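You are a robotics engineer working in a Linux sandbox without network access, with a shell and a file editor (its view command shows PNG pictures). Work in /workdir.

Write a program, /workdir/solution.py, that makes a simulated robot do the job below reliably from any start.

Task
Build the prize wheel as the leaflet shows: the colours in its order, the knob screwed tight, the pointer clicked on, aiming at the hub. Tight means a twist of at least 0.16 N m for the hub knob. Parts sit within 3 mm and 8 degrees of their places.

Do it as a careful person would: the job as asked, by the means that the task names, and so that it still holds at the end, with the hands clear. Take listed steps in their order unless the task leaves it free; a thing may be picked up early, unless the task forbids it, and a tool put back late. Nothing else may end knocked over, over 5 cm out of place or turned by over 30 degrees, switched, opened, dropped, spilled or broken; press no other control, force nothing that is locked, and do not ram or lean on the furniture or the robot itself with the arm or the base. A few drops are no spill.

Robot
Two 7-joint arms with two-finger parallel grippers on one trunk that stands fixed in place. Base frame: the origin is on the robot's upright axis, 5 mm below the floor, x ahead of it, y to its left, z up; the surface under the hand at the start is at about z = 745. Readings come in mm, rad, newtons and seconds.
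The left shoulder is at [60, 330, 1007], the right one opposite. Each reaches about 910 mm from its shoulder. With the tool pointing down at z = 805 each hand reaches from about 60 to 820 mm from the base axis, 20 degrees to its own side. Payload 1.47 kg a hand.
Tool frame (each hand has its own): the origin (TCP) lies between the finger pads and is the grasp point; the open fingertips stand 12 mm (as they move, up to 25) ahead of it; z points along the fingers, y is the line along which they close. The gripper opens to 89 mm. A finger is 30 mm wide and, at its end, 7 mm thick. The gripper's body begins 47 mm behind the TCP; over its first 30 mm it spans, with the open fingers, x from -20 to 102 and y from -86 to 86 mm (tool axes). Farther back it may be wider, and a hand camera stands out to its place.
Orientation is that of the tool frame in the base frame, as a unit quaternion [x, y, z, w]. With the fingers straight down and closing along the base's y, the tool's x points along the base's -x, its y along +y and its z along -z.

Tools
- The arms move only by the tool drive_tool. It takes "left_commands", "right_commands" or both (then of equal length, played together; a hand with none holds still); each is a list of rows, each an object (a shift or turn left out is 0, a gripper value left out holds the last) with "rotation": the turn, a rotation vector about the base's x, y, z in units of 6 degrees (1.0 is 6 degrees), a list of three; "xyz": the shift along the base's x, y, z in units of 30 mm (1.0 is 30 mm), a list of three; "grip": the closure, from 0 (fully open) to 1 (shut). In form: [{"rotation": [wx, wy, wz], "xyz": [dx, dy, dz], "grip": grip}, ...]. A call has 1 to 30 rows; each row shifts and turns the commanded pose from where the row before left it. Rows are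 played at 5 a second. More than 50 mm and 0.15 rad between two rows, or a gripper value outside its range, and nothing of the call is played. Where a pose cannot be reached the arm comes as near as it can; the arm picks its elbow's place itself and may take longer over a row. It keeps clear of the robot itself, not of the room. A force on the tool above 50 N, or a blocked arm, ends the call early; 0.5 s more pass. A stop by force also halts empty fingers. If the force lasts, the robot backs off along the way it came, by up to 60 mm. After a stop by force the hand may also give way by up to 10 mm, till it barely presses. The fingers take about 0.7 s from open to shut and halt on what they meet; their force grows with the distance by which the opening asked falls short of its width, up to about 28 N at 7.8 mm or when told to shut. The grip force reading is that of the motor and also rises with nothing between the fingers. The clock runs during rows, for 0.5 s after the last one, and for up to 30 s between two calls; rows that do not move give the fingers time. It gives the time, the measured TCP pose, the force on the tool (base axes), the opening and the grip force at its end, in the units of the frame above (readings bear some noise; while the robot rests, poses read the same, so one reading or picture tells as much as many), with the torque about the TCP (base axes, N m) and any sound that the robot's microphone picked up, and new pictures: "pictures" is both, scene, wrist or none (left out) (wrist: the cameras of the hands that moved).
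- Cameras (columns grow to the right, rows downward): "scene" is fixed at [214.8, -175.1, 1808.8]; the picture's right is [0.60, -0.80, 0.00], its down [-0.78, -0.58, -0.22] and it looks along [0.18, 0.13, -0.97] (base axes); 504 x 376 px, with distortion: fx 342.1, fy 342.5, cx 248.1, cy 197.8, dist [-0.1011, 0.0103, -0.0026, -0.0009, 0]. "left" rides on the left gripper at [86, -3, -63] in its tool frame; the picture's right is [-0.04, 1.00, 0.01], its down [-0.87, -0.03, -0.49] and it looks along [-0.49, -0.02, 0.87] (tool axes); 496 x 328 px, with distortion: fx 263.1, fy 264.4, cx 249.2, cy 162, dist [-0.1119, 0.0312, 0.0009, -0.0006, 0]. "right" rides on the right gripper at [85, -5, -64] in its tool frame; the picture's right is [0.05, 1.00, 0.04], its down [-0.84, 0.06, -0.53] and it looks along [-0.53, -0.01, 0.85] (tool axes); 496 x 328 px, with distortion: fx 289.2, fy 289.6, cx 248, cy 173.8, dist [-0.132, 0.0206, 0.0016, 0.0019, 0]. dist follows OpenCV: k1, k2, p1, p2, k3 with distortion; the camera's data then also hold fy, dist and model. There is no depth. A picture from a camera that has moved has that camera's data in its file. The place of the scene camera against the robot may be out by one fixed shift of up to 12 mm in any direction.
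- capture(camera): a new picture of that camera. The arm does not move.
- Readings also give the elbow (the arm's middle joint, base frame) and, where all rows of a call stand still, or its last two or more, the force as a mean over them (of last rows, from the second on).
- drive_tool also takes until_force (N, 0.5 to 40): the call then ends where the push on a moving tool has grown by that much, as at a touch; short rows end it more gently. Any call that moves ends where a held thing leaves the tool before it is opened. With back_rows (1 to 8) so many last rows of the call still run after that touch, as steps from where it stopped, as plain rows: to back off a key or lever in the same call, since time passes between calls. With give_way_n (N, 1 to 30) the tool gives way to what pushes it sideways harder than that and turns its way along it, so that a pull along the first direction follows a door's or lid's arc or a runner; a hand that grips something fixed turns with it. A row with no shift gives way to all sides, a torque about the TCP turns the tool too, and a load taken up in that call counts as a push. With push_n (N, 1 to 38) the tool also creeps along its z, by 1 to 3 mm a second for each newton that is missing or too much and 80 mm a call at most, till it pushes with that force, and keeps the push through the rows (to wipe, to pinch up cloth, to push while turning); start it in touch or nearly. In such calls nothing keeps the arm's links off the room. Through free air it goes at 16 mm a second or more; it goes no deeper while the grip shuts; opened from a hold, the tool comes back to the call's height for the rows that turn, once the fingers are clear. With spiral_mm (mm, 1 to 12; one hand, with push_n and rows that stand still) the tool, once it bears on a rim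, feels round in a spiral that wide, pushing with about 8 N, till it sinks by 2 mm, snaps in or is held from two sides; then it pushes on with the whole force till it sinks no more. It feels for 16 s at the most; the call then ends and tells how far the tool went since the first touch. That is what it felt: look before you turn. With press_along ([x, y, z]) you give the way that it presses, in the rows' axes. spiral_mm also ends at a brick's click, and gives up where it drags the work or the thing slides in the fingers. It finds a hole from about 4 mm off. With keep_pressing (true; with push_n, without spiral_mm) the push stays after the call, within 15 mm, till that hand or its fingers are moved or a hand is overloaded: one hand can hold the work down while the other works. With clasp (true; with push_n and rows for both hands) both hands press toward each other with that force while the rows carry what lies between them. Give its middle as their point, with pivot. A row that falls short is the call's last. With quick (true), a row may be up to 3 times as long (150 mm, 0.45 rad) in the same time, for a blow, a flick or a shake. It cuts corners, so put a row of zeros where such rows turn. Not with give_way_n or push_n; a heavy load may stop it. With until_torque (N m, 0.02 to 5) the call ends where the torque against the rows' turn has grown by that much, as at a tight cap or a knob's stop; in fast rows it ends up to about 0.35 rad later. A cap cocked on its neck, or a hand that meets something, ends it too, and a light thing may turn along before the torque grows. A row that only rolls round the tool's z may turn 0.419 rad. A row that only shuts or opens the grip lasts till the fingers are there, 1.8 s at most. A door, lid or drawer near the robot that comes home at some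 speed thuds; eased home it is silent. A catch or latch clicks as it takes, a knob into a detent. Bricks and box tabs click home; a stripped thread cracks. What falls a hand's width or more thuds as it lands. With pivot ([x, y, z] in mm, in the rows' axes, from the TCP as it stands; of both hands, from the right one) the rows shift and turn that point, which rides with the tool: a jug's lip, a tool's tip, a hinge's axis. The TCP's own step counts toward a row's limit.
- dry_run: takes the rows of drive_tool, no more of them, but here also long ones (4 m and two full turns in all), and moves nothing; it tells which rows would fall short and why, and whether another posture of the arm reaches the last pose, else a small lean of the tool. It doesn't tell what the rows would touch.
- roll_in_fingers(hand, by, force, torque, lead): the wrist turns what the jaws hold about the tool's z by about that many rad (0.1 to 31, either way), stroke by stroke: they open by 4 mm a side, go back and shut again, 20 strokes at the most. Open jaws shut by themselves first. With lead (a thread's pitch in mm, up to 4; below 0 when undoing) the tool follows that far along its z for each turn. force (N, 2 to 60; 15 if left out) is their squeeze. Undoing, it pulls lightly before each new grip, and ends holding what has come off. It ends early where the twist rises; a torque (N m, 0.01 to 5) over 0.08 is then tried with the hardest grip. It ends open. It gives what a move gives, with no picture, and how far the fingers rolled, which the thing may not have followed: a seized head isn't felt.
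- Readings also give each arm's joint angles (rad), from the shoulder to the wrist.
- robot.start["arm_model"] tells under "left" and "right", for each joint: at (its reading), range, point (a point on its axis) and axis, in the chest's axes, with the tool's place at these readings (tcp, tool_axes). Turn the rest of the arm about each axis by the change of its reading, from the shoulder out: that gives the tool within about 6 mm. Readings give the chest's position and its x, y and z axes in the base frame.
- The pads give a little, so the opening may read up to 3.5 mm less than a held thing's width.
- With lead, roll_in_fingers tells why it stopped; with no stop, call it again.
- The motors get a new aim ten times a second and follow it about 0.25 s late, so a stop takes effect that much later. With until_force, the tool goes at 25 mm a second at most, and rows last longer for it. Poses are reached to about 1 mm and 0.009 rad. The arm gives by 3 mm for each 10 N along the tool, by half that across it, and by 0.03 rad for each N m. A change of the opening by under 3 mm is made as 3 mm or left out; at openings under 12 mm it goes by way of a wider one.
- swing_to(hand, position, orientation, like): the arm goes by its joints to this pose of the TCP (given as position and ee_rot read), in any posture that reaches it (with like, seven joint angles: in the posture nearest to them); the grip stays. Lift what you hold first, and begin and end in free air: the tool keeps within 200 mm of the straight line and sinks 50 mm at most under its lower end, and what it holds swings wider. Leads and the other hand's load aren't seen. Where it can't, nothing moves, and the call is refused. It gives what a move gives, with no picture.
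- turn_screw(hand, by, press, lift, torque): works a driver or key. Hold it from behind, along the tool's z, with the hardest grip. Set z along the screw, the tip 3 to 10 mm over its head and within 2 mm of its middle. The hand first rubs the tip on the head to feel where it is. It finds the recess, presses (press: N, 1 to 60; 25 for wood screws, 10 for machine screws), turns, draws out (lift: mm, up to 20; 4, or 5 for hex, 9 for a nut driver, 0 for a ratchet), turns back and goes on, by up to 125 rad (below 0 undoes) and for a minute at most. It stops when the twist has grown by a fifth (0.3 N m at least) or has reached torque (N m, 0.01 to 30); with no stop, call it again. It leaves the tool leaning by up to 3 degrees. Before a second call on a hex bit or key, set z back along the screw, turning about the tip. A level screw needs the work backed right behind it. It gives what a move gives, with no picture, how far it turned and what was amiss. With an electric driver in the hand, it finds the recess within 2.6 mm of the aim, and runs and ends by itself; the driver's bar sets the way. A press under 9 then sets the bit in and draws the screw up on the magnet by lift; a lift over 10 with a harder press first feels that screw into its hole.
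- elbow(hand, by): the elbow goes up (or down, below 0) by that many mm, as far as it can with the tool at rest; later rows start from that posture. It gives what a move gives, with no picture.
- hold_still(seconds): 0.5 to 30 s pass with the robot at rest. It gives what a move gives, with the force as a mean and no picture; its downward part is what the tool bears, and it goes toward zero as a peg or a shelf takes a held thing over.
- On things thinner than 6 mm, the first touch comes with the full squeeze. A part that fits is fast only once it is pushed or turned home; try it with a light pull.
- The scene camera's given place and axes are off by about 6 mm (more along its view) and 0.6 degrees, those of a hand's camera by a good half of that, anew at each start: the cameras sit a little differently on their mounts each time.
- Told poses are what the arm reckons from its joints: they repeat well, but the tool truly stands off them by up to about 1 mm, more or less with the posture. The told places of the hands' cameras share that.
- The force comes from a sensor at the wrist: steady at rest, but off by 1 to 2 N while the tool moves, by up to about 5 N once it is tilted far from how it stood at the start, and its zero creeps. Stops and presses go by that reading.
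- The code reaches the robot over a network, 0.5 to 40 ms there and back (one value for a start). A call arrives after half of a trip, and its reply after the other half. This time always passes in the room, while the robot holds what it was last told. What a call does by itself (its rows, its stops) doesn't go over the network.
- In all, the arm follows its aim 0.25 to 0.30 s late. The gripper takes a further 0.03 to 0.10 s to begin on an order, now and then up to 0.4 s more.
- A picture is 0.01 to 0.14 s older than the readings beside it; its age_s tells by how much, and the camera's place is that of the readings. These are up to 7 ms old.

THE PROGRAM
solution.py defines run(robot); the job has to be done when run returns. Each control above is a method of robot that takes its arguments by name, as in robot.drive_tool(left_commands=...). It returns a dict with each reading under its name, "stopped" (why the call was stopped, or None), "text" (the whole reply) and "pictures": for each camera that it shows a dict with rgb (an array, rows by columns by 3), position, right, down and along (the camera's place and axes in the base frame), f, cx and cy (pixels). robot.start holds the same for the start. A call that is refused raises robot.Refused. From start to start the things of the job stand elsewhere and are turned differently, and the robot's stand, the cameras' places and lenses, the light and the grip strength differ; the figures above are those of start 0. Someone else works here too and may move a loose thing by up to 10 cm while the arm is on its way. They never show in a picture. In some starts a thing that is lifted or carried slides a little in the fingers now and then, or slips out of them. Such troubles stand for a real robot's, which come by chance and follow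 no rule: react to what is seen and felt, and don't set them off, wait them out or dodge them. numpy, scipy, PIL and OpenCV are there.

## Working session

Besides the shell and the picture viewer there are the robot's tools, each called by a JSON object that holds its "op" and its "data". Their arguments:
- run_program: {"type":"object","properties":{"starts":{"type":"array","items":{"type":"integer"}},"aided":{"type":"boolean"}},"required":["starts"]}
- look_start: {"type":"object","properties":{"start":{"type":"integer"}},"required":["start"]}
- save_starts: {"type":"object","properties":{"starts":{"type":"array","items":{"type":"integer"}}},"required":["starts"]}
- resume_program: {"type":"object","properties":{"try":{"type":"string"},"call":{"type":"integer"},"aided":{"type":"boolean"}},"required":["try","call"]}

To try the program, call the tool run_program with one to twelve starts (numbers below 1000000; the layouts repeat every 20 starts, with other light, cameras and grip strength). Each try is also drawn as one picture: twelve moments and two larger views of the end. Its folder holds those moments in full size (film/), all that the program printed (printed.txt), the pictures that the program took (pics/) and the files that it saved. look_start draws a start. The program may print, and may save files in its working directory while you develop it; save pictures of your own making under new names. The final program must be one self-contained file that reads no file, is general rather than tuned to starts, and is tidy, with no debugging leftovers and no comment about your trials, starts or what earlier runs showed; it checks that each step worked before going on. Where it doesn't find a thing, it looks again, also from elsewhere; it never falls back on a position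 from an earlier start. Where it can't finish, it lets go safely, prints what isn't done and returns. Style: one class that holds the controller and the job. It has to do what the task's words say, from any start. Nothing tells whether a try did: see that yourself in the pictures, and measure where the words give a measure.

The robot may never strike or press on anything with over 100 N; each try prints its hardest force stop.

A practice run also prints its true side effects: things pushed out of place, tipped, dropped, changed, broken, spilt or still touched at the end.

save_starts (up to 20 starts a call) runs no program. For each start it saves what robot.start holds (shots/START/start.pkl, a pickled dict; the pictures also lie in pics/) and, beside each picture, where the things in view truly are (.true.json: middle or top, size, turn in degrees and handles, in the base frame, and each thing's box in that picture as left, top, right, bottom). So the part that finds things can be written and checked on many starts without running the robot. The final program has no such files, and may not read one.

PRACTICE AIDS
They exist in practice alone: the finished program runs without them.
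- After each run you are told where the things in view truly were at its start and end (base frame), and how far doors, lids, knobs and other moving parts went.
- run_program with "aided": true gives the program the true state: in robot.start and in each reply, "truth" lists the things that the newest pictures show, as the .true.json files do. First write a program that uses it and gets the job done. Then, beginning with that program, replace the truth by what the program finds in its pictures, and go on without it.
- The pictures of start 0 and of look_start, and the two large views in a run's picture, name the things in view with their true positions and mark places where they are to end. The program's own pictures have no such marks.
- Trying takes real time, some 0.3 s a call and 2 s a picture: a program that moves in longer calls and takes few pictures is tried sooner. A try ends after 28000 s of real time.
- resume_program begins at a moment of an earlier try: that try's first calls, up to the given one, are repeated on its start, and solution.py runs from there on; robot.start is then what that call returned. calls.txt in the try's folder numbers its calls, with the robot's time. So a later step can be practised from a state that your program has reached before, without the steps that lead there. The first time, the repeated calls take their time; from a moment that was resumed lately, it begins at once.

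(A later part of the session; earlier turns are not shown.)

```bash
cd /workdir && cat src/50_look.py
```

```text
    # ------------------------------------------------------------------ looking about

    def look(self, hand, point, distance, yaw=None, lean=(0, 0, 0), unlike=()):
        """A picture of a point, taken near the given yaw and lean, and from another side than some views."""
        point, options = np.array(point, float), []
        yaw = self.coordinates(hand)[6] if yaw is None else yaw
        outward, mount = unit(np.cross(point - self.shoulder[hand], UP)), self.mount(hand)
        for turn, stretch in product(all_round(24), radians(np.arange(-20, 41, 10))):
            attitude = frame(turn=lean + stretch * outward) @ spin(yaw + turn) @ FINGERS_DOWN
            ray = (attitude @ mount)[:3, :3] @ (0, -0.07, 1)
            pose = frame(point - distance * ray - (attitude @ mount)[:3, 3]) @ attitude
            if self.in_reach(hand, pose):
                sameness = sum(max(0, 0.62 - norm(ray - unit(point - view.told[:3, 3]))) for view in unlike)
                covered = self.behind_leaflet(point + lathe([(15, 0)], sides=8), point - distance * ray).mean()
                options.append((3 * abs(stretch) + abs(self.coordinates(hand, pose)[6] - yaw) + 6 * sameness
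                                + 30 * covered + self.strain(hand, pose), pose))
        for _, pose in sorted(options, key=lambda option: option[0]):
            points = self.hand_points(pose, FULL_OPENING)
            above_table = points[:, 2].min() > self.board + 25
            if above_table and self.clear_of_leaflet(points) and self.gap_to_parts(points) > 14:
                self.travel(hand, pose, opening=None if hand in self.held else FULL_OPENING)
                return self.capture(hand)
        raise RuntimeError(f"the {hand} hand cannot get a view of {point.round()}")

    def look_round(self, hand, point, distance, count=2):
        views = []
        for _ in range(count):
            views.append(self.look(hand, point, distance, unlike=views))
        return views

    def scan(self, hand, sweep):
        """Views of the hand's side of the table; each sweep looks from other places."""
        side, swing = SIDE[hand], spin(radians((0, 35, -35)[sweep]))
        stations = [(400, 380), (600, 420), (600, 160), (400, 100)]
        return [self.look(hand, (x + 50 * sweep, side * y, self.board), 375, side * np.pi / 2 + yaw_of(swing),
                          carry(swing, (-side * radians(20), 0, 0))) for x, y in stations]

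    def note_leads(self, hand, views):
        """Notes where the views show the hand's loose parts."""
        grounds = [self.ground_map(view, self.board + 7) for view in views]
        loose = [name for name in TINTS if hand_for(name) == hand and name not in self.built]
        for name in loose:
            self.poses.pop(name, None)
        if hand == "right":
            wedges = self.distinct([seen for name in loose for seen in self.spot(name, grounds) if seen.score > 0.4])
            wedges = wedges[:len(loose)]
            gaps = np.array([self.tint_gap(seen.tint, name) for seen in wedges for name in loose])
            for wedge, colour in zip(*linear_sum_assignment(gaps.reshape(-1, len(loose)) ** 2)):
                self.poses[loose[colour]] = wedges[wedge].pose
                self.tints[loose[colour]] = (wedges[wedge].tint + TINTS[loose[colour]][0]) / 2
        for name in loose:
            sightings = self.spot(name, grounds)[:3]
            if sightings:
                self.poses[name], self.leads[name] = sightings[0].pose, [seen.at for seen in sightings]

    def calibrate(self, hand):
        """Finds the camera's true place on the hand, the kit's size and the stand from views all round it."""
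        side, centre = SIDE[hand], carry(self.poses["stand"], (0, 15, 30))
        heading, views = bearing(centre - self.shoulder[hand]), []
        for yaw, aside, inward, distance in ((100, 0, -5, 350), (35, 0, 12, 190), (125, 20, -5, 180),
                                             (215, 0, -22, 190), (300, -20, -5, 180), (250, 0, -10, 320)):
            lean = carry(spin(heading), radians([side * aside, inward, 0]))
            views.append(self.look(hand, centre, distance, heading + side * radians(yaw), lean))
        stand = make_body("stand", self.poses["stand"], (20, 20, 10, 1e-4, 1e-4, 0.3))
        self.fit([stand], views[::5], 14)
        for reach in (16, 6):
            self.fit([stand], views, reach, calibrate=True)
        if stand.score < 0.65:
            self.camera_error[hand] = np.eye(4)
            return False
        self.poses["stand"], self.board, self.size_slack = stand.pose, stand.pose[2, 3], 0.002
        return True

    def survey(self):
        """Finds the stand, calibrates both cameras on it, reads the leaflet and notes the loose parts."""
        for sweep in range(3):
            views, sightings = {hand: self.scan(hand, sweep) for hand in SIDE}, []
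            for view, self.size in product(views["left"][2:] + views["right"][2:], (0.98, 1.1, 1.04)):
                sightings += self.spot("stand", [self.ground_map(view, self.board + 7)])
            for seen in self.distinct(sightings)[:2]:
                self.poses["stand"], self.size, self.size_slack = seen.pose, 1.04, 0.05
                if self.calibrate("right") and self.calibrate("left"):
                    self.read_leaflet()
                    for hand in SIDE:
                        self.note_leads(hand, views[hand])
                    return
        raise RuntimeError("the stand was not found")

    def first_guesses(self, name, seen):
        """Ways in which a part may lie on the line of sight on which it was spotted."""
        upright, heights = spin(yaw_of(seen.pose)), [self.board + 9, self.board - 1]
        if norm((seen.at - self.poses["stand"][:3, 3])[:2]) < 135:
            heights += [self.board + 27, self.board + 45, seen.at[2]]
        guesses = [(height, upright) for height in heights]
        guesses += [(height + 7, frame(turn=carry(spin(turn), (0.3, 0, 0))) @ upright)
                    for height, turn in product(heights[1::2], all_round(6))]
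        guesses += [(height, spin(turn) @ upright @ rest)
                    for height, turn, rest in product(heights, all_round(8), RESTS.get(name, [])[:2])]
        ray = (seen.at - seen.eye) / (seen.at - seen.eye)[2]
        return [frame(seen.at + ray * (height - seen.at[2])) @ guess @ frame(-self.core_of(name, np.eye(4)))
                for height, guess in guesses]

    def shows_bore(self, pose, view):
        """Whether the middle of the knob's foot is darker than the rest of it."""
        rings = self.project(view, [carry(pose, lathe([(radius * self.size, 0)])) for radius in (2, 8)])
        bore, foot = np.median(sample(view.smooth, rings).sum(2), axis=1)
        return bore < 0.4 * foot

    def print_agrees(self, pose, view):
        """Whether a wedge shows print if its top faces the camera, and none if its underside does."""
        facing = unit((view.told - pose)[:3, 3]) @ pose[:3, 2]
        detail = sample(view.detail, self.project(view, [carry(pose, self.size * WEDGE_FACE)]))
        return abs(facing) < 0.5 or (facing > 0) == (np.percentile(detail, 75) > 0.07)

    def best_fit(self, name, poses, views, tilt, reaches=(11, 8, 4)):
        """The best of the fits that start from some poses; tilt is how far they may tip."""
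        kind, slack, behind = kind_of(name), (8, 8, 6, tilt, tilt, 0.4), list(self.wheel_bodies().values())
        for reach in reaches:
            bodies = [self.fit([make_body(kind, pose, slack)], views, reach, behind) for pose in poses]
            for body in bodies:
                above_table = self.corners_of(name, body.pose)[:, 2].min() > self.board - 16
                body.score *= above_table * min(1, body.seen / (2.2 * self.shapes[kind].radius * len(views)))
                if name == "knob" and quarter_turns(body.pose) == 2:
                    body.score *= 1.3 if all(self.shows_bore(body.pose, view) for view in views) else 0.7
                if kind == "wedge":
                    body.score *= 0.6 + 0.4 * np.mean([self.print_agrees(body.pose, view) for view in views])
            bodies.sort(key=lambda body: -body.score)
            poses = [body.pose for body in bodies[:5]]
            poses += [pose @ twin for pose in poses[:2] for twin in LOOKS_ALIKE.get(kind, [])]
        return bodies[0]

    def fit_loose(self, name, seen, views):
        """The pose that suits the views best; unless it is clearly tilted, a part is taken to lie on a level top."""
        free = self.best_fit(name, self.first_guesses(name, seen), views, 0.2)
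        middle = frame(self.core_of(name, free.pose), (bearing(free.pose[:3, 1]) - np.pi / 2) * UP)
        rests = [spin(turn) @ rest for turn in all_round(12) for rest in RESTS[name]] if name in RESTS else [np.eye(4)]
        guesses = [middle @ rest @ frame(-self.core_of(name, np.eye(4))) for rest in rests]
        level = self.best_fit(name, guesses, views, 1e-4, (7, 6, 4))
        free = self.best_fit(name, [free.pose, level.pose], views, 0.2, (5, 4))
        return level if level.score > free.score - 0.04 else free

    def note_ledge(self, name, view):
        """Notes the way across the board's edge, where a low part lies close beside it."""
        ground = self.ground_map(view, self.board)
        about = (ground.at - self.poses[name][:3, 3]) @ (1, 1j, 0)
        about, edges = about[abs(about) < 60], ground.edges[abs(about) < 60]

        def edge_length(angle):
            turn = np.exp(-1j * angle)
            lines, _ = np.histogram((about * turn).real, np.arange(15, 43, 3), weights=(edges * turn ** 2).real)
            return lines.max() * MAP_PITCH

        angle = max(all_round(90), key=edge_length)
        low = name in RESTS and self.core_of(name, self.poses[name])[2] < self.board + 3
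        self.ledge = spin(angle)[:3, 0] * (low and edge_length(angle) > 55)

    def accept(self, name, body, view):
        """Takes a fit for the part's pose, if it is good enough."""
        if body.score < 0.58:
            return False
        self.poses[name], self.leads[name] = body.pose, [self.core_of(name, body.pose)]
        self.note_ledge(name, view)
        return True

    def examine(self, hand, name, point):
        """Locates a loose part near a point from two sides, or from three if in doubt; false where it isn't there."""
        views, extra = [], 40 * (name == "disc")
        for distance, within in ((200, 140), (155, 30)):
            views.append(self.look(hand, point, distance + extra, unlike=views))
            sightings = [seen for seen in self.spot(name, [self.ground_map(views[-1], point[2])])
                         if norm(seen.at - point) < within]
            if not sightings:
                return False
            seen = max(sightings, key=lambda seen: seen.score - norm(seen.at - point) / 600)
            point = seen.at
        body = self.fit_loose(name, seen, views)
        if body.score < 0.72:
            body = self.fit_loose(name, seen, [*views, self.look(hand, point, 155 + extra, unlike=views)])
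        return self.accept(name, body, views[-1])

    def find_leaning_disc(self, hand):
        """Locates a fallen disc that leans on the axle or on the post."""
        views, guesses = self.look_round(hand, carry(self.poses["stand"], (0, 20, 60)), 320, 3), []
        for top, span, turn in product(((0, 0, 72), (0, POST_OUT, 56)), (105, 130, 160), all_round(18)):
            guesses.append(self.poses["stand"] @ frame(self.size * np.array(top), turn * UP)
                           @ frame(turn=(0, np.arcsin(top[2] / span), 0)) @ frame((self.size * (span - 89), 0, 0)))
        return self.accept("disc", self.best_fit("disc", guesses, views, 0.2, (14, 12, 8, 4)), views[-1])

    def find_tumbled_wedge(self, hand, name, point):
        """Locates a wedge that stands on edge, or lies face down or across something."""
        point = np.r_[point[:2], self.board + 35]
        for distance in (320, 190):
            views = self.look_round(hand, point, distance, 3)
            plates = self.match_colour(name, point, views)
            if not plates:
                return False
            point = plates[0][:3, 3]
        guesses = [plate @ twin for plate in plates for twin in PLATE_TWINS]
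        return self.accept(name, self.best_fit(name, guesses, views, 0.2, (16, 11, 8, 4)), views[-1])

    def find(self, name):
        hand, fallen_disc = hand_for(name), name == "disc" and name not in self.poses
        for sweep in range(4):
            if sweep:
                self.note_leads(hand, self.scan(hand, sweep - 1))
            if fallen_disc and self.find_leaning_disc(hand):
                return
            on_wheel = carry(self.hub(), (0, 0, 46 if "disc" in self.built else 27))
            points = [*self.leads[name], on_wheel]
            if any(self.examine(hand, name, point) for point in points):
                return
            if name in COLOURS and self.find_tumbled_wedge(hand, name, points[0]):
                return
        raise RuntimeError(f"the {name} was not found")

    # ------------------------------------------------------------------ the leaflet

    def place_leaflet(self, view):
        """Places the leaflet by the two drawings of the finished wheel, where many hues meet."""
        ground = self.ground_map(view, self.board + 30)
        a, b = tint_of(ground.rgb).transpose(2, 0, 1)[:2]
        mean_a, mean_b, aa, bb, ab = (cv2.GaussianBlur(field, (0, 0), 9) for field in (a, b, a * a, b * b, a * b))
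        variety = np.maximum((aa - mean_a ** 2) * (bb - mean_b ** 2) - (ab - mean_a * mean_b) ** 2, 0) ** 0.25
        cells, best = list(map(tuple, peaks(variety * ground.valid, 0.22, 31))), -np.inf
        for left, right in product(cells, cells):
            across, middle = ground.at[left] - ground.at[right], (ground.at[left] + ground.at[right]) / 2
            yaw = bearing(across) - np.pi / 2
            score = min(variety[left], variety[right]) - abs(norm(across) - 196) / 400 - middle[0] / 4000
            if abs(norm(across) - 196) < 28 and abs(yaw) < radians(30) and score > best:
                best, pose = score, frame(middle, yaw * UP) @ frame((-28, 0, -40))
                self.leaflet = Record(pose=pose, middle=middle, planes=[ConvexHull(carry(pose, EASEL)).equations],
                                      drawing=frame(ground.at[right], yaw * UP) @ SHEET)
        return best > -np.inf

    def read_colours(self, view, wheel, radius):
        """The colours of a wheel's six sectors, clockwise from its y axis."""
        patch = [(r * np.sin(a), r * np.cos(a), 0) for r in np.linspace(0.5, 0.85, 8) * radius
                 for a in np.linspace(-0.3, 0.3, 9)]
        pixels = self.project(view, [carry(wheel @ spin(-k * np.pi / 3), patch) for k in range(6)])
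        tints = tint_of(np.median(sample(view.smooth, pixels), axis=1))[:, :2]
        known = np.array([TINTS[name][0][:2] for name in COLOURS])
        tints, known = tints - tints.mean(0), known - known.mean(0)
        order = linear_sum_assignment(tints @ known.T, maximize=True)[1]
        likeness = (tints * known[order]).sum() / (norm(tints) * norm(known) + 1e-9)
        return [COLOURS[k] for k in order] if likeness > 0.9 else []

    def read_drawing(self, view):
        """The order in the drawing of the wheel from above."""
        grid = np.arange(-60.0, 61.0)
        image, valid = self.flatten(view, self.leaflet.drawing, grid, grid)
        ink = valid & (norm(np.log((image + 8) / (np.median(image, axis=(0, 1)) + 8)), axis=2) > 0.4)
        ink = cv2.morphologyEx(ink.astype(np.uint8), cv2.MORPH_CLOSE, np.ones((5, 5), np.uint8))
        _, radius, _, (column, row) = cv2.minMaxLoc(cv2.distanceTransform(ink, cv2.DIST_L2, 5))
        wheel = self.leaflet.drawing @ frame((grid[column], grid[row], 0))
        return self.read_colours(view, wheel, radius) if 21 < radius < 35 else []

    def read_leaflet(self):
        """Reads the order of the colours until two pictures agree."""
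        for aside in (40, -120, 180):
            if not self.place_leaflet(self.look("left", (740, aside, self.board + 70), 470, 0.1, (0, -0.35, 0))):
                continue
            readings = []
            for distance in (340, 270, 300):
                view = self.look("left", self.leaflet.middle, distance, yaw_of(self.leaflet.pose))
                readings.append(self.place_leaflet(view) and self.read_drawing(view))
                if readings[-1] and readings.count(readings[-1]) > 1:
                    self.order = readings[-1]
                    return
        raise RuntimeError("the leaflet could not be read")
```

{"op": "run_program", "data": {"starts": [108,109,110,111,112,113,114,115]}}

```text
start 108: the program ran to its end; ended at 731 s after 385 calls; force stops 0; side effects: none; picture: runs/055_start108/film.png
truly, at the start (base frame, mm): wheel stand middle [432.0, -139.0, 797.0], turned 62.0 degrees; bearing ring middle [827.0, 70.0, 755.0], turned 10.0 degrees; wheel disc middle [523.0, 139.0, 775.0], turned -112.0 degrees; purple prize wedge middle [473.0, -439.0, 772.0], turned -96.0 degrees; red prize wedge middle [594.0, -360.0, 772.0], turned 109.0 degrees; yellow prize wedge middle [350.0, -463.0, 772.0], turned 2.0 degrees; orange prize wedge middle [637.0, -483.0, 770.0], turned 34.0 degrees; green prize wedge middle [510.0, -311.0, 772.0], turned -93.0 degrees; blue prize wedge middle [389.0, -319.0, 772.0], turned -86.0 degrees; hub knob middle [727.0, 132.0, 770.0], turned -165.0 degrees; wheel pointer middle [709.0, 22.0, 768.0], turned 78.0 degrees; wheel parts board middle [545.0, -148.0, 753.0], turned -102.0 degrees
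truly, at the end (base frame, mm): wheel stand middle [432.0, -139.0, 797.0], turned 62.0 degrees; wheel disc middle [457.0, -151.0, 806.0], turned -117.0 degrees; purple prize wedge middle [408.0, -126.0, 809.0], turned 63.0 degrees; red prize wedge middle [455.0, -97.0, 809.0], turned 3.0 degrees; yellow prize wedge middle [504.0, -121.0, 809.0], turned -57.0 degrees; orange prize wedge middle [506.0, -177.0, 809.0], turned -117.0 degrees; green prize wedge middle [460.0, -206.0, 809.0], turned -177.0 degrees; blue prize wedge middle [411.0, -181.0, 809.0], turned 122.0 degrees; hub knob middle [457.0, -152.0, 836.0], turned -33.0 degrees; wheel pointer middle [363.0, -103.0, 816.0], turned 62.0 degrees; wheel parts board middle [545.0, -148.0, 753.0], turned -102.0 degrees
the wheel is built: purple, red, yellow, orange, green, blue

start 109: the program ran to its end; ended at 749 s after 377 calls; force stops 0; side effects: none; picture: runs/055_start109/film.png
truly, at the start (base frame, mm): wheel stand middle [557.0, 79.0, 787.0], turned -72.0 degrees; bearing ring middle [613.0, 457.0, 749.0], turned 136.0 degrees; wheel disc middle [398.0, 295.0, 764.0], turned 27.0 degrees; red prize wedge middle [770.0, -177.0, 755.0], turned 28.0 degrees; yellow prize wedge middle [539.0, -220.0, 762.0], turned -46.0 degrees; purple prize wedge middle [666.0, -217.0, 762.0], turned -59.0 degrees; orange prize wedge middle [564.0, -52.0, 762.0], turned 163.0 degrees; green prize wedge middle [456.0, -282.0, 762.0], turned -156.0 degrees; blue prize wedge middle [384.0, -123.0, 758.0], turned -63.0 degrees; hub knob middle [602.0, 343.0, 759.0], turned -175.0 degrees; wheel pointer middle [600.0, 238.0, 757.0], turned -138.0 degrees; wheel parts board middle [519.0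, 80.0, 742.0], turned -79.0 degrees
truly, at the end (base frame, mm): wheel stand middle [557.0, 79.0, 787.0], turned -72.0 degrees; wheel disc middle [530.0, 70.0, 796.0], turned 49.0 degrees; red prize wedge middle [582.0, 88.0, 798.0], turned -71.0 degrees; yellow prize wedge middle [573.0, 34.0, 798.0], turned -131.0 degrees; purple prize wedge middle [520.0, 16.0, 798.0], turned 169.0 degrees; orange prize wedge middle [478.0, 52.0, 798.0], turned 109.0 degrees; green prize wedge middle [489.0, 106.0, 798.0], turned 49.0 degrees; blue prize wedge middle [541.0, 125.0, 798.0], turned -11.0 degrees; hub knob middle [530.0, 70.0, 825.0], turned 173.0 degrees; wheel pointer middle [632.0, 104.0, 806.0], turned -72.0 degrees; green staff t-shirt middle [659.0, 702.0, 778.0], its own corners (two of the hem, then the upper outer ends) [[744.0, 609.0, 739.0], [539.0, 694.0, 739.0], [548.0, 678.0, 757.0], [711.0, 714.0, 739.0]], the middle of its top edge [577.0, 742.0, 749.0], 14% lying open
the wheel is built: red, yellow, purple, orange, green, blue

start 110: the program ran to its end; ended at 755 s after 392 calls; force stops 0; side effects: none; picture: runs/055_start110/film.png
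truly, at the start (base frame, mm): wheel stand middle [451.0, 124.0, 777.0], turned -68.0 degrees; bearing ring middle [715.0, 427.0, 738.0], turned 144.0 degrees; wheel disc middle [374.0, 429.0, 757.0], turned 58.0 degrees; purple prize wedge middle [667.0, -129.0, 755.0], turned -24.0 degrees; yellow prize wedge middle [448.0, -140.0, 755.0], turned -47.0 degrees; blue prize wedge middle [373.0, -54.0, 752.0], turned -161.0 degrees; orange prize wedge middle [658.0, -23.0, 755.0], turned -95.0 degrees; green prize wedge middle [553.0, -158.0, 755.0], turned -32.0 degrees; red prize wedge middle [516.0, -37.0, 755.0], turned -167.0 degrees; hub knob middle [593.0, 496.0, 743.0], turned 118.0 degrees; wheel pointer middle [607.0, 361.0, 744.0], turned -49.0 degrees; wheel parts board middle [497.0, 146.0, 738.0], turned -78.0 degrees; wheel leaflet middle [793.0, 153.0, 857.0], turned -84.0 degrees
truly, at the end (base frame, mm): wheel stand middle [451.0, 124.0, 777.0], turned -70.0 degrees; wheel disc middle [428.0, 116.0, 785.0], turned 51.0 degrees; purple prize wedge middle [473.0, 134.0, 787.0], turned -68.0 degrees; yellow prize wedge middle [466.0, 85.0, 787.0], turned -129.0 degrees; blue prize wedge middle [420.0, 68.0, 787.0], turned 171.0 degrees; orange prize wedge middle [383.0, 98.0, 787.0], turned 112.0 degrees; green prize wedge middle [390.0, 147.0, 787.0], turned 51.0 degrees; red prize wedge middle [435.0, 164.0, 787.0], turned -9.0 degrees; hub knob middle [428.0, 116.0, 811.0], turned 132.0 degrees; wheel pointer middle [516.0, 148.0, 793.0], turned -69.0 degrees; wheel parts board middle [497.0, 146.0, 738.0], turned -78.0 degrees
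the wheel is built: purple, yellow, blue, orange, green, red

start 111: the program ran to its end; ended at 732 s after 358 calls; force stops 0; side effects: none; picture: runs/055_start111/film.png
truly, at the start (base frame, mm): wheel stand middle [586.0, 68.0, 786.0], turned -90.0 degrees; bearing ring middle [785.0, 281.0, 746.0], turned -91.0 degrees; wheel disc middle [514.0, 366.0, 765.0], turned 24.0 degrees; purple prize wedge middle [651.0, -101.0, 762.0], turned 40.0 degrees; red prize wedge middle [485.0, -225.0, 762.0], turned -63.0 degrees; yellow prize wedge middle [406.0, -201.0, 762.0], turned -34.0 degrees; orange prize wedge middle [589.0, -315.0, 753.0], turned -127.0 degrees; green prize wedge middle [534.0, -117.0, 762.0], turned 123.0 degrees; blue prize wedge middle [437.0, -95.0, 762.0], turned -109.0 degrees; hub knob middle [701.0, 358.0, 760.0], turned 63.0 degrees; wheel pointer middle [633.0, 188.0, 758.0], turned -44.0 degrees; wheel parts board middle [570.0, 78.0, 745.0], turned -102.0 degrees
truly, at the end (base frame, mm): wheel stand middle [586.0, 68.0, 786.0], turned -90.0 degrees; wheel disc middle [560.0, 68.0, 794.0], turned 30.0 degrees; purple prize wedge middle [611.0, 68.0, 797.0], turned -91.0 degrees; red prize wedge middle [585.0, 23.0, 797.0], turned -150.0 degrees; yellow prize wedge middle [534.0, 24.0, 797.0], turned 150.0 degrees; orange prize wedge middle [509.0, 69.0, 797.0], turned 90.0 degrees; green prize wedge middle [534.0, 113.0, 797.0], turned 30.0 degrees; blue prize wedge middle [585.0, 113.0, 797.0], turned -30.0 degrees; hub knob middle [560.0, 68.0, 822.0], turned 179.0 degrees; wheel pointer middle [659.0, 68.0, 803.0], turned -91.0 degrees
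the wheel is built: purple, red, yellow, orange, green, blue

start 112: the program ran to its end; ended at 738 s after 378 calls; force stops 0; side effects: none; picture: runs/055_start112/film.png
truly, at the start (base frame, mm): wheel stand middle [483.0, 58.0, 781.0], turned -3.0 degrees; bearing ring middle [659.0, 445.0, 740.0], turned -27.0 degrees; wheel disc middle [430.0, 310.0, 760.0], turned 60.0 degrees; red prize wedge middle [344.0, -70.0, 757.0], turned -103.0 degrees; yellow prize wedge middle [373.0, -281.0, 757.0], turned -86.0 degrees; purple prize wedge middle [570.0, -264.0, 757.0], turned -100.0 degrees; orange prize wedge middle [486.0, -105.0, 757.0], turned 175.0 degrees; green prize wedge middle [474.0, -238.0, 757.0], turned -85.0 degrees; blue prize wedge middle [574.0, -102.0, 757.0], turned -118.0 degrees; hub knob middle [646.0, 335.0, 749.0], turned 58.0 degrees; wheel pointer middle [569.0, 243.0, 752.0], turned -107.0 degrees; wheel parts board middle [484.0, 62.0, 738.0], turned -91.0 degrees
truly, at the end (base frame, mm): wheel stand middle [483.0, 58.0, 781.0], turned -3.0 degrees; wheel disc middle [482.0, 31.0, 790.0], turned 56.0 degrees; red prize wedge middle [485.0, 83.0, 792.0], turned -3.0 degrees; yellow prize wedge middle [530.0, 55.0, 792.0], turned -64.0 degrees; purple prize wedge middle [527.0, 2.0, 792.0], turned -123.0 degrees; orange prize wedge middle [479.0, -22.0, 792.0], turned 176.0 degrees; green prize wedge middle [434.0, 7.0, 792.0], turned 116.0 degrees; blue prize wedge middle [437.0, 60.0, 792.0], turned 56.0 degrees; hub knob middle [482.0, 30.0, 818.0], turned 96.0 degrees; wheel pointer middle [488.0, 133.0, 799.0], turned -4.0 degrees
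the wheel is built: red, yellow, purple, orange, green, blue

start 113: the program ran to its end; ended at 921 s after 466 calls; force stops 0; side effects: none; picture: runs/055_start113/film.png
truly, at the start (base frame, mm): wheel stand middle [526.0, 9.0, 786.0], turned -106.0 degrees; bearing ring middle [671.0, 345.0, 754.0], turned -79.0 degrees; wheel disc middle [469.0, 300.0, 764.0], turned -160.0 degrees; purple prize wedge middle [602.0, -183.0, 762.0], turned 138.0 degrees; yellow prize wedge middle [298.0, -250.0, 758.0], turned 176.0 degrees; blue prize wedge middle [318.0, -80.0, 757.0], turned -143.0 degrees; orange prize wedge middle [635.0, -321.0, 757.0], turned 1.0 degrees; green prize wedge middle [484.0, -174.0, 762.0], turned -82.0 degrees; red prize wedge middle [449.0, -272.0, 762.0], turned -85.0 degrees; hub knob middle [735.0, 277.0, 749.0], turned 21.0 degrees; wheel pointer middle [663.0, 190.0, 757.0], turned 60.0 degrees; wheel parts board middle [511.0, 33.0, 743.0], turned -99.0 degrees
truly, at the end (base frame, mm): wheel stand middle [526.0, 9.0, 786.0], turned -106.0 degrees; wheel disc middle [500.0, 16.0, 795.0], turned -166.0 degrees; purple prize wedge middle [552.0, 1.0, 798.0], turned -106.0 degrees; yellow prize wedge middle [513.0, -37.0, 798.0], turned -166.0 degrees; blue prize wedge middle [461.0, -21.0, 798.0], turned 134.0 degrees; orange prize wedge middle [448.0, 31.0, 798.0], turned 74.0 degrees; green prize wedge middle [487.0, 69.0, 798.0], turned 13.0 degrees; red prize wedge middle [539.0, 54.0, 798.0], turned -46.0 degrees; hub knob middle [500.0, 16.0, 824.0], turned 75.0 degrees; wheel pointer middle [601.0, -13.0, 805.0], turned -105.0 degrees
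the left hand was held up (stopped in row 7 (left hand): the held thing left the tool; the commanded pose is now the measured one)
the left hand was held up (stopped in row 4 (left hand): the held thing left the tool; the commanded pose is now the measured one)
the wheel is built: purple, yellow, blue, orange, green, red

start 114: the program ran to its end; ended at 746 s after 389 calls; force stops 0; side effects: none; picture: runs/055_start114/film.png
truly, at the start (base frame, mm): wheel stand middle [488.0, -32.0, 786.0], turned -90.0 degrees; bearing ring middle [612.0, 214.0, 755.0], turned -35.0 degrees; wheel disc middle [381.0, 227.0, 765.0], turned 52.0 degrees; purple prize wedge middle [459.0, -336.0, 762.0], turned -179.0 degrees; red prize wedge middle [485.0, -205.0, 762.0], turned -114.0 degrees; yellow prize wedge middle [337.0, -426.0, 753.0], turned -27.0 degrees; orange prize wedge middle [631.0, -347.0, 760.0], turned 8.0 degrees; green prize wedge middle [581.0, -171.0, 762.0], turned 118.0 degrees; blue prize wedge middle [293.0, -256.0, 757.0], turned -25.0 degrees; hub knob middle [568.0, 251.0, 760.0], turned -49.0 degrees; wheel pointer middle [583.0, 115.0, 758.0], turned 149.0 degrees; wheel parts board middle [476.0, -37.0, 744.0], turned -91.0 degrees; wheel leaflet middle [778.0, -31.0, 867.0], turned -87.0 degrees
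truly, at the end (base frame, mm): wheel stand middle [488.0, -32.0, 786.0], turned -91.0 degrees; wheel disc middle [462.0, -32.0, 795.0], turned 29.0 degrees; purple prize wedge middle [514.0, -32.0, 797.0], turned -90.0 degrees; red prize wedge middle [488.0, -78.0, 797.0], turned -151.0 degrees; yellow prize wedge middle [435.0, -77.0, 797.0], turned 149.0 degrees; orange prize wedge middle [410.0, -31.0, 797.0], turned 89.0 degrees; green prize wedge middle [436.0, 15.0, 797.0], turned 29.0 degrees; blue prize wedge middle [488.0, 14.0, 797.0], turned -30.0 degrees; hub knob middle [461.0, -32.0, 823.0], turned -10.0 degrees; wheel pointer middle [563.0, -33.0, 804.0], turned -90.0 degrees; green staff t-shirt middle [743.0, 534.0, 780.0], its own corners (two of the hem, then the upper outer ends) [[807.0, 426.0, 741.0], [624.0, 551.0, 741.0], [630.0, 534.0, 758.0], [796.0, 536.0, 740.0]], the middle of its top edge [671.0, 591.0, 751.0], 14% lying open
the wheel is built: purple, red, yellow, orange, green, blue

start 115: the program ran to its end; ended at 725 s after 352 calls; force stops 0; side effects: none; picture: runs/055_start115/film.png
truly, at the start (base frame, mm): wheel stand middle [478.0, 166.0, 789.0], turned -76.0 degrees; bearing ring middle [447.0, 557.0, 748.0], turned -137.0 degrees; wheel disc middle [337.0, 326.0, 768.0], turned -113.0 degrees; red prize wedge middle [612.0, -38.0, 765.0], turned -69.0 degrees; yellow prize wedge middle [463.0, -36.0, 765.0], turned -2.0 degrees; purple prize wedge middle [412.0, -164.0, 765.0], turned 150.0 degrees; orange prize wedge middle [655.0, -120.0, 765.0], turned -116.0 degrees; green prize wedge middle [551.0, -203.0, 762.0], turned 45.0 degrees; blue prize wedge middle [366.0, -5.0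, 765.0], turned 28.0 degrees; hub knob middle [586.0, 455.0, 753.0], turned -7.0 degrees; wheel pointer middle [539.0, 281.0, 761.0], turned 30.0 degrees; wheel parts board middle [471.0, 159.0, 747.0], turned -78.0 degrees
truly, at the end (base frame, mm): wheel stand middle [478.0, 166.0, 789.0], turned -76.0 degrees; wheel disc middle [452.0, 160.0, 797.0], turned -137.0 degrees; red prize wedge middle [503.0, 172.0, 800.0], turned -77.0 degrees; yellow prize wedge middle [488.0, 121.0, 800.0], turned -136.0 degrees; purple prize wedge middle [437.0, 110.0, 800.0], turned 164.0 degrees; orange prize wedge middle [401.0, 147.0, 800.0], turned 104.0 degrees; green prize wedge middle [416.0, 197.0, 800.0], turned 44.0 degrees; blue prize wedge middle [466.0, 209.0, 800.0], turned -17.0 degrees; hub knob middle [452.0, 159.0, 825.0], turned -9.0 degrees; wheel pointer middle [550.0, 183.0, 806.0], turned -77.0 degrees; wheel parts board middle [471.0, 159.0, 747.0], turned -78.0 degrees
the wheel is built: red, yellow, purple, orange, green, blue
```

View /workdir/runs/055_start113/film.png

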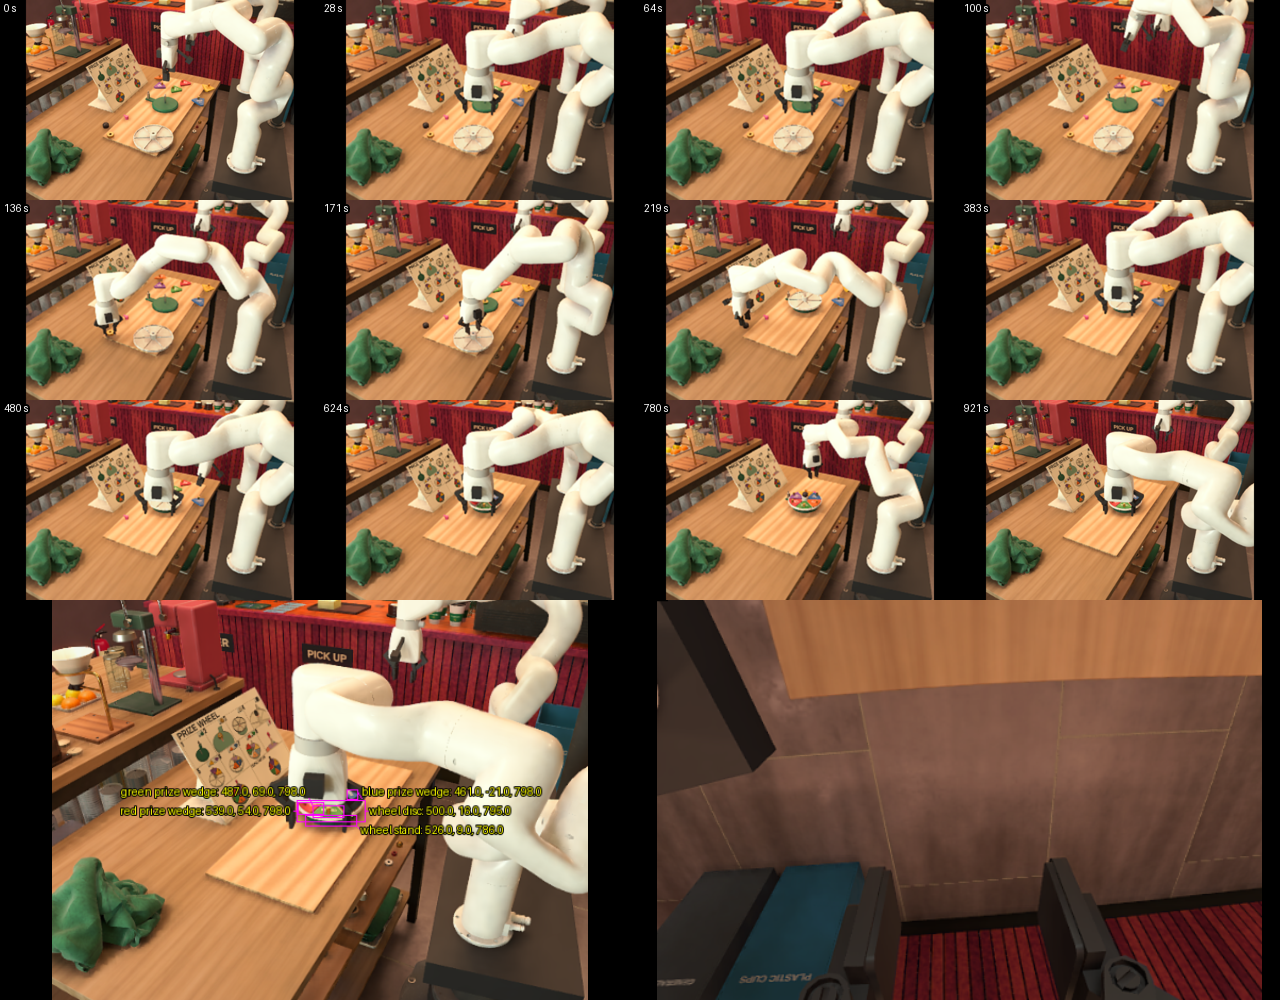

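```bash
cd /workdir; ls runs/055_start113 runs/055_start113/pics | head -30; grep -n "left the tool" runs/055_start113/calls.txt | cut -c1-250; sed -n 1,5p runs/055_start113/calls.txt | cut -c1-250
```

```text
runs/055_start113:
calls.txt
film
film.png
pics
printed.txt
solution.py

runs/055_start113/pics:
000_left.json
000_left.png
000_right.json
000_right.png
000_scene.json
000_scene.png
001_left.json
001_left.png
004_right.json
004_right.png
009_left.json
009_left.png
011_left.json
011_left.png
014_left.json
014_left.png
016_left.json
016_left.png
020_right.json
020_right.png
022_right.json
1 0.1 s capture
2 3.5 s drive_tool
3 4.5 s elbow
4 4.5 s capture
5 7.9 s drive_tool
```

{"op": "run_program", "data": {"starts": [116,117,118,119,120,121,122,123]}}

```text
start 116: the program ran to its end; ended at 797 s after 374 calls; force stops 0; side effects: none; picture: runs/056_start116/film.png
truly, at the start (base frame, mm): wheel stand middle [573.0, 52.0, 789.0], turned -62.0 degrees; bearing ring middle [619.0, 463.0, 746.0], turned -111.0 degrees; wheel disc middle [404.0, 336.0, 767.0], turned -4.0 degrees; red prize wedge middle [574.0, -121.0, 764.0], turned -108.0 degrees; purple prize wedge middle [676.0, -96.0, 764.0], turned -64.0 degrees; blue prize wedge middle [753.0, -243.0, 764.0], turned 111.0 degrees; orange prize wedge middle [591.0, -234.0, 764.0], turned 7.0 degrees; green prize wedge middle [487.0, -285.0, 764.0], turned -52.0 degrees; yellow prize wedge middle [471.0, -155.0, 764.0], turned -156.0 degrees; hub knob middle [692.0, 394.0, 751.0], turned -155.0 degrees; wheel pointer middle [647.0, 205.0, 759.0], turned 165.0 degrees; wheel parts board middle [568.0, 55.0, 744.0], turned -80.0 degrees
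truly, at the end (base frame, mm): wheel stand middle [573.0, 52.0, 789.0], turned -62.0 degrees; wheel disc middle [548.0, 38.0, 799.0], turned -2.0 degrees; red prize wedge middle [598.0, 64.0, 801.0], turned -62.0 degrees; purple prize wedge middle [597.0, 8.0, 801.0], turned -122.0 degrees; blue prize wedge middle [546.0, -19.0, 801.0], turned 178.0 degrees; orange prize wedge middle [499.0, 11.0, 801.0], turned 118.0 degrees; green prize wedge middle [501.0, 68.0, 801.0], turned 58.0 degrees; yellow prize wedge middle [550.0, 94.0, 801.0], turned -2.0 degrees; hub knob middle [548.0, 38.0, 829.0], turned -139.0 degrees; wheel pointer middle [644.0, 89.0, 809.0], turned -61.0 degrees
the fingers shut to 0.0 mm, which is not the pointer
the wheel is built: red, purple, blue, orange, green, yellow

start 117: the program ran to its end; ended at 817 s after 395 calls; force stops 0; side effects: none; picture: runs/056_start117/film.png
truly, at the start (base frame, mm): wheel stand middle [403.0, 7.0, 783.0], turned -66.0 degrees; bearing ring middle [524.0, 212.0, 754.0], turned 126.0 degrees; wheel disc middle [340.0, 268.0, 763.0], turned -51.0 degrees; red prize wedge middle [669.0, -238.0, 751.0], turned 176.0 degrees; purple prize wedge middle [458.0, -173.0, 761.0], turned -94.0 degrees; blue prize wedge middle [363.0, -219.0, 761.0], turned -81.0 degrees; orange prize wedge middle [624.0, -364.0, 751.0], turned 119.0 degrees; green prize wedge middle [507.0, -331.0, 761.0], turned 55.0 degrees; yellow prize wedge middle [326.0, -305.0, 761.0], turned -152.0 degrees; hub knob middle [553.0, 345.0, 758.0], turned -154.0 degrees; wheel pointer middle [607.0, 149.0, 744.0], turned 98.0 degrees; wheel parts board middle [447.0, 6.0, 743.0], turned -86.0 degrees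; wheel leaflet middle [748.0, 58.0, 867.0], turned -83.0 degrees
truly, at the end (base frame, mm): wheel stand middle [403.0, 8.0, 783.0], turned -67.0 degrees; wheel disc middle [379.0, -2.0, 792.0], turned -68.0 degrees; red prize wedge middle [426.0, 16.0, 794.0], turned -68.0 degrees; purple prize wedge middle [419.0, -33.0, 794.0], turned -128.0 degrees; blue prize wedge middle [372.0, -52.0, 794.0], turned 172.0 degrees; orange prize wedge middle [333.0, -21.0, 794.0], turned 112.0 degrees; green prize wedge middle [340.0, 28.0, 794.0], turned 52.0 degrees; yellow prize wedge middle [386.0, 48.0, 794.0], turned -7.0 degrees; hub knob middle [379.0, -2.0, 818.0], turned 62.0 degrees; wheel pointer middle [469.0, 35.0, 800.0], turned -66.0 degrees; green staff t-shirt middle [659.0, 608.0, 779.0], its own corners (two of the hem, then the upper outer ends) [[733.0, 506.0, 740.0], [539.0, 614.0, 740.0], [546.0, 597.0, 757.0], [712.0, 614.0, 739.0]], the middle of its top edge [582.0, 657.0, 749.0], 14% lying open
the wheel is built: red, purple, blue, orange, green, yellow

start 118: the program ran to its end; ended at 794 s after 403 calls; force stops 0; side effects: none; picture: runs/056_start118/film.png
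truly, at the start (base frame, mm): wheel stand middle [502.0, 93.0, 786.0], turned -98.0 degrees; bearing ring middle [583.0, 416.0, 753.0], turned 9.0 degrees; wheel disc middle [394.0, 311.0, 766.0], turned -139.0 degrees; purple prize wedge middle [353.0, -227.0, 763.0], turned 6.0 degrees; red prize wedge middle [650.0, -223.0, 754.0], turned 179.0 degrees; blue prize wedge middle [460.0, -323.0, 754.0], turned 3.0 degrees; orange prize wedge middle [502.0, -83.0, 763.0], turned 168.0 degrees; green prize wedge middle [288.0, -102.0, 759.0], turned 94.0 degrees; yellow prize wedge middle [535.0, -201.0, 763.0], turned -139.0 degrees; hub knob middle [648.0, 311.0, 751.0], turned 54.0 degrees; wheel pointer middle [573.0, 222.0, 759.0], turned -179.0 degrees; wheel parts board middle [461.0, 72.0, 745.0], turned -91.0 degrees; wheel leaflet middle [756.0, 62.0, 871.0], turned -93.0 degrees
truly, at the end (base frame, mm): wheel stand middle [502.0, 93.0, 786.0], turned -98.0 degrees; wheel disc middle [476.0, 97.0, 795.0], turned -158.0 degrees; purple prize wedge middle [527.0, 91.0, 797.0], turned -97.0 degrees; red prize wedge middle [495.0, 50.0, 797.0], turned -157.0 degrees; blue prize wedge middle [445.0, 57.0, 797.0], turned 143.0 degrees; orange prize wedge middle [425.0, 105.0, 797.0], turned 82.0 degrees; green prize wedge middle [456.0, 145.0, 797.0], turned 23.0 degrees; yellow prize wedge middle [507.0, 139.0, 797.0], turned -38.0 degrees; hub knob middle [476.0, 97.0, 822.0], turned 137.0 degrees; wheel pointer middle [574.0, 83.0, 804.0], turned -99.0 degrees
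the wheel is built: purple, red, blue, orange, green, yellow

start 119: the program ran to its end; ended at 835 s after 416 calls; force stops 0; side effects: none; picture: runs/056_start119/film.png
truly, at the start (base frame, mm): wheel stand middle [587.0, 35.0, 780.0], turned -105.0 degrees; bearing ring middle [710.0, 344.0, 747.0], turned 114.0 degrees; wheel disc middle [496.0, 251.0, 758.0], turned 27.0 degrees; blue prize wedge middle [490.0, -284.0, 755.0], turned 153.0 degrees; purple prize wedge middle [534.0, -184.0, 755.0], turned -122.0 degrees; yellow prize wedge middle [413.0, -327.0, 755.0], turned -81.0 degrees; orange prize wedge middle [637.0, -294.0, 755.0], turned 123.0 degrees; green prize wedge middle [421.0, -226.0, 755.0], turned -15.0 degrees; red prize wedge middle [721.0, -275.0, 746.0], turned 61.0 degrees; hub knob middle [763.0, 229.0, 743.0], turned -160.0 degrees; wheel pointer middle [689.0, 170.0, 750.0], turned -39.0 degrees; wheel parts board middle [551.0, 9.0, 736.0], turned -95.0 degrees
truly, at the end (base frame, mm): wheel stand middle [587.0, 35.0, 780.0], turned -105.0 degrees; wheel disc middle [560.0, 43.0, 789.0], turned 16.0 degrees; blue prize wedge middle [612.0, 29.0, 791.0], turned -104.0 degrees; purple prize wedge middle [575.0, -10.0, 791.0], turned -164.0 degrees; yellow prize wedge middle [523.0, 4.0, 791.0], turned 136.0 degrees; orange prize wedge middle [508.0, 56.0, 791.0], turned 76.0 degrees; green prize wedge middle [545.0, 96.0, 791.0], turned 16.0 degrees; red prize wedge middle [599.0, 82.0, 791.0], turned -45.0 degrees; hub knob middle [560.0, 43.0, 818.0], turned 136.0 degrees; wheel pointer middle [661.0, 15.0, 798.0], turned -106.0 degrees
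the wheel is built: blue, purple, yellow, orange, green, red

start 120: the program ran to its end; ended at 708 s after 359 calls; force stops 0; side effects: none; picture: runs/056_start120/film.png
truly, at the start (base frame, mm): wheel stand middle [524.0, -51.0, 790.0], turned 8.0 degrees; bearing ring middle [755.0, 196.0, 751.0], turned 96.0 degrees; wheel disc middle [465.0, 259.0, 770.0], turned 53.0 degrees; purple prize wedge middle [568.0, -240.0, 768.0], turned -136.0 degrees; red prize wedge middle [695.0, -216.0, 768.0], turned -133.0 degrees; blue prize wedge middle [707.0, -397.0, 768.0], turned -30.0 degrees; orange prize wedge middle [436.0, -226.0, 768.0], turned 87.0 degrees; green prize wedge middle [532.0, -431.0, 762.0], turned 42.0 degrees; yellow prize wedge middle [424.0, -371.0, 768.0], turned -24.0 degrees; hub knob middle [620.0, 223.0, 765.0], turned 59.0 degrees; wheel pointer middle [699.0, 92.0, 763.0], turned 21.0 degrees; wheel parts board middle [577.0, -47.0, 750.0], turned -92.0 degrees
truly, at the end (base frame, mm): wheel stand middle [524.0, -52.0, 790.0], turned 8.0 degrees; wheel disc middle [528.0, -77.0, 799.0], turned 68.0 degrees; purple prize wedge middle [522.0, -27.0, 801.0], turned 8.0 degrees; red prize wedge middle [568.0, -46.0, 801.0], turned -52.0 degrees; blue prize wedge middle [576.0, -96.0, 801.0], turned -112.0 degrees; orange prize wedge middle [536.0, -126.0, 801.0], turned -172.0 degrees; green prize wedge middle [489.0, -107.0, 801.0], turned 128.0 degrees; yellow prize wedge middle [482.0, -58.0, 801.0], turned 68.0 degrees; hub knob middle [528.0, -77.0, 826.0], turned -4.0 degrees; wheel pointer middle [514.0, 19.0, 808.0], turned 9.0 degrees
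the wheel is built: purple, red, blue, orange, green, yellow

start 121: the program ran to its end; ended at 727 s after 380 calls; force stops 0; side effects: none; picture: runs/056_start121/film.png
truly, at the start (base frame, mm): wheel stand middle [487.0, -13.0, 790.0], turned 20.0 degrees; bearing ring middle [553.0, 372.0, 748.0], turned 15.0 degrees; wheel disc middle [382.0, 268.0, 768.0], turned -59.0 degrees; yellow prize wedge middle [401.0, -316.0, 766.0], turned -70.0 degrees; red prize wedge middle [614.0, -163.0, 766.0], turned 126.0 degrees; purple prize wedge middle [423.0, -192.0, 766.0], turned 85.0 degrees; orange prize wedge middle [705.0, -333.0, 760.0], turned 132.0 degrees; green prize wedge middle [562.0, -377.0, 763.0], turned -109.0 degrees; blue prize wedge middle [500.0, -182.0, 766.0], turned -158.0 degrees; hub knob middle [543.0, 291.0, 763.0], turned -2.0 degrees; wheel pointer middle [654.0, 154.0, 754.0], turned -86.0 degrees; wheel parts board middle [517.0, -17.0, 747.0], turned -88.0 degrees
truly, at the end (base frame, mm): wheel stand middle [487.0, -13.0, 790.0], turned 20.0 degrees; wheel disc middle [496.0, -39.0, 799.0], turned -41.0 degrees; yellow prize wedge middle [478.0, 12.0, 801.0], turned 19.0 degrees; red prize wedge middle [531.0, 2.0, 801.0], turned -41.0 degrees; purple prize wedge middle [549.0, -49.0, 801.0], turned -101.0 degrees; orange prize wedge middle [514.0, -90.0, 801.0], turned -161.0 degrees; green prize wedge middle [461.0, -79.0, 801.0], turned 139.0 degrees; blue prize wedge middle [443.0, -28.0, 801.0], turned 79.0 degrees; hub knob middle [496.0, -39.0, 828.0], turned 65.0 degrees; wheel pointer middle [461.0, 59.0, 808.0], turned 19.0 degrees
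the wheel is built: yellow, red, purple, orange, green, blue

start 122: the program ran to its end; ended at 1020 s after 492 calls; force stops 0; side effects: none; picture: runs/056_start122/film.png
truly, at the start (base frame, mm): wheel stand middle [524.0, -6.0, 797.0], turned -84.0 degrees; bearing ring middle [756.0, 190.0, 754.0], turned -177.0 degrees; wheel disc middle [495.0, 277.0, 774.0], turned 135.0 degrees; purple prize wedge middle [326.0, -160.0, 772.0], turned -62.0 degrees; red prize wedge middle [650.0, -392.0, 762.0], turned 81.0 degrees; blue prize wedge middle [506.0, -314.0, 772.0], turned -170.0 degrees; orange prize wedge middle [519.0, -156.0, 772.0], turned -61.0 degrees; green prize wedge middle [400.0, -339.0, 772.0], turned 113.0 degrees; yellow prize wedge middle [297.0, -302.0, 772.0], turned -94.0 degrees; hub knob middle [633.0, 260.0, 769.0], turned 100.0 degrees; wheel pointer middle [709.0, 205.0, 754.0], turned 23.0 degrees; wheel parts board middle [489.0, -19.0, 752.0], turned -99.0 degrees; wheel leaflet middle [765.0, -93.0, 876.0], turned -97.0 degrees
truly, at the end (base frame, mm): wheel stand middle [524.0, -6.0, 797.0], turned -85.0 degrees; wheel disc middle [494.0, -8.0, 807.0], turned 156.0 degrees; purple prize wedge middle [551.0, -3.0, 809.0], turned -84.0 degrees; red prize wedge middle [528.0, -54.0, 809.0], turned -144.0 degrees; blue prize wedge middle [471.0, -60.0, 809.0], turned 156.0 degrees; orange prize wedge middle [439.0, -14.0, 809.0], turned 96.0 degrees; green prize wedge middle [462.0, 38.0, 809.0], turned 35.0 degrees; yellow prize wedge middle [517.0, 43.0, 809.0], turned -24.0 degrees; hub knob middle [495.0, -8.0, 837.0], turned -78.0 degrees; wheel pointer middle [603.0, 2.0, 816.0],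 turned -84.0 degrees
the left hand was held up (stopped in row 12 (left hand): the held thing left the tool; the commanded pose is now the measured one)
the wheel is built: purple, red, blue, orange, green, yellow

start 123: the program ran to its end; ended at 720 s after 365 calls; force stops 0; side effects: none; picture: runs/056_start123/film.png
truly, at the start (base frame, mm): wheel stand middle [402.0, 121.0, 794.0], turned 4.0 degrees; bearing ring middle [563.0, 429.0, 764.0], turned -46.0 degrees; wheel disc middle [394.0, 348.0, 773.0], turned -63.0 degrees; blue prize wedge middle [265.0, -40.0, 769.0], turned 72.0 degrees; purple prize wedge middle [550.0, -99.0, 771.0], turned 73.0 degrees; yellow prize wedge middle [298.0, -275.0, 761.0], turned -7.0 degrees; orange prize wedge middle [603.0, -173.0, 765.0], turned -178.0 degrees; green prize wedge middle [419.0, -262.0, 766.0], turned -44.0 degrees; red prize wedge middle [411.0, -70.0, 771.0], turned -41.0 degrees; hub knob middle [526.0, 317.0, 769.0], turned 99.0 degrees; wheel pointer middle [547.0, 230.0, 767.0], turned 86.0 degrees; wheel parts board middle [427.0, 106.0, 753.0], turned -91.0 degrees
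truly, at the end (base frame, mm): wheel stand middle [401.0, 121.0, 794.0], turned 2.0 degrees; wheel disc middle [402.0, 94.0, 802.0], turned -59.0 degrees; blue prize wedge middle [402.0, 145.0, 805.0], turned 2.0 degrees; purple prize wedge middle [446.0, 121.0, 805.0], turned -59.0 degrees; yellow prize wedge middle [446.0, 70.0, 805.0], turned -118.0 degrees; orange prize wedge middle [403.0, 44.0, 805.0], turned -179.0 degrees; green prize wedge middle [359.0, 68.0, 805.0], turned 121.0 degrees; red prize wedge middle [357.0, 119.0, 805.0], turned 61.0 degrees; hub knob middle [402.0, 95.0, 830.0], turned 102.0 degrees; wheel pointer middle [399.0, 193.0, 811.0], turned 3.0 degrees; wheel parts board middle [427.0, 106.0, 753.0], turned -91.0 degrees
the wheel is built: blue, purple, yellow, orange, green, red
```

```bash
cd /workdir; cmp solution.py runs/056_start123/solution.py && cmp solution.py runs/055_start108/solution.py && echo same; ./py - <<'EOF'
import glob,json,cv2,numpy as np
tiles=[]
for d in sorted(glob.glob('runs/05[56]_start*')):
    L=sorted(glob.glob(d+'/pics/*_left.png'))
    # leaflet view: last left picture before the first close look (index by order: start, capture, 4 scan, 6 calib, far, near, near)
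    leaf=cv2.imread(L[14]); end=cv2.imread(L[-1])
    end=cv2.resize(end[30:260,133:363],(328,328),interpolation=cv2.INTER_CUBIC)
    t=np.hstack([leaf,end]); cv2.putText(t,d[-3:],(4,22),0,0.8,(255,255,255),2); tiles.append(t)
for k in range(2):
    T=tiles[8*k:8*k+8]
    cv2.imwrite('tmp/final%d.png'%k,np.vstack([np.hstack(T[i:i+2]) for i in range(0,8,2)]))
for s,d in (('113','runs/055_start113'),('122','runs/056_start122'),('116','runs/056_start116')):
    L=sorted(glob.glob(d+'/pics/*_left.png'))[15:]
    T=[]
    for f in L:
        t=cv2.resize(cv2.imread(f),(200,132),interpolation=cv2.INTER_AREA); cv2.putText(t,f.split('/')[-1][:3],(2,14),0,0.5,(255,255,255),1); T.append(t)
    while len(T)%8: T.append(T[0]*0)
    cv2.imwrite('tmp/slip%s.png'%s,np.vstack([np.hstack(T[i:i+8]) for i in range(0,len(T),8)]))
EOF
```

```text
same
```

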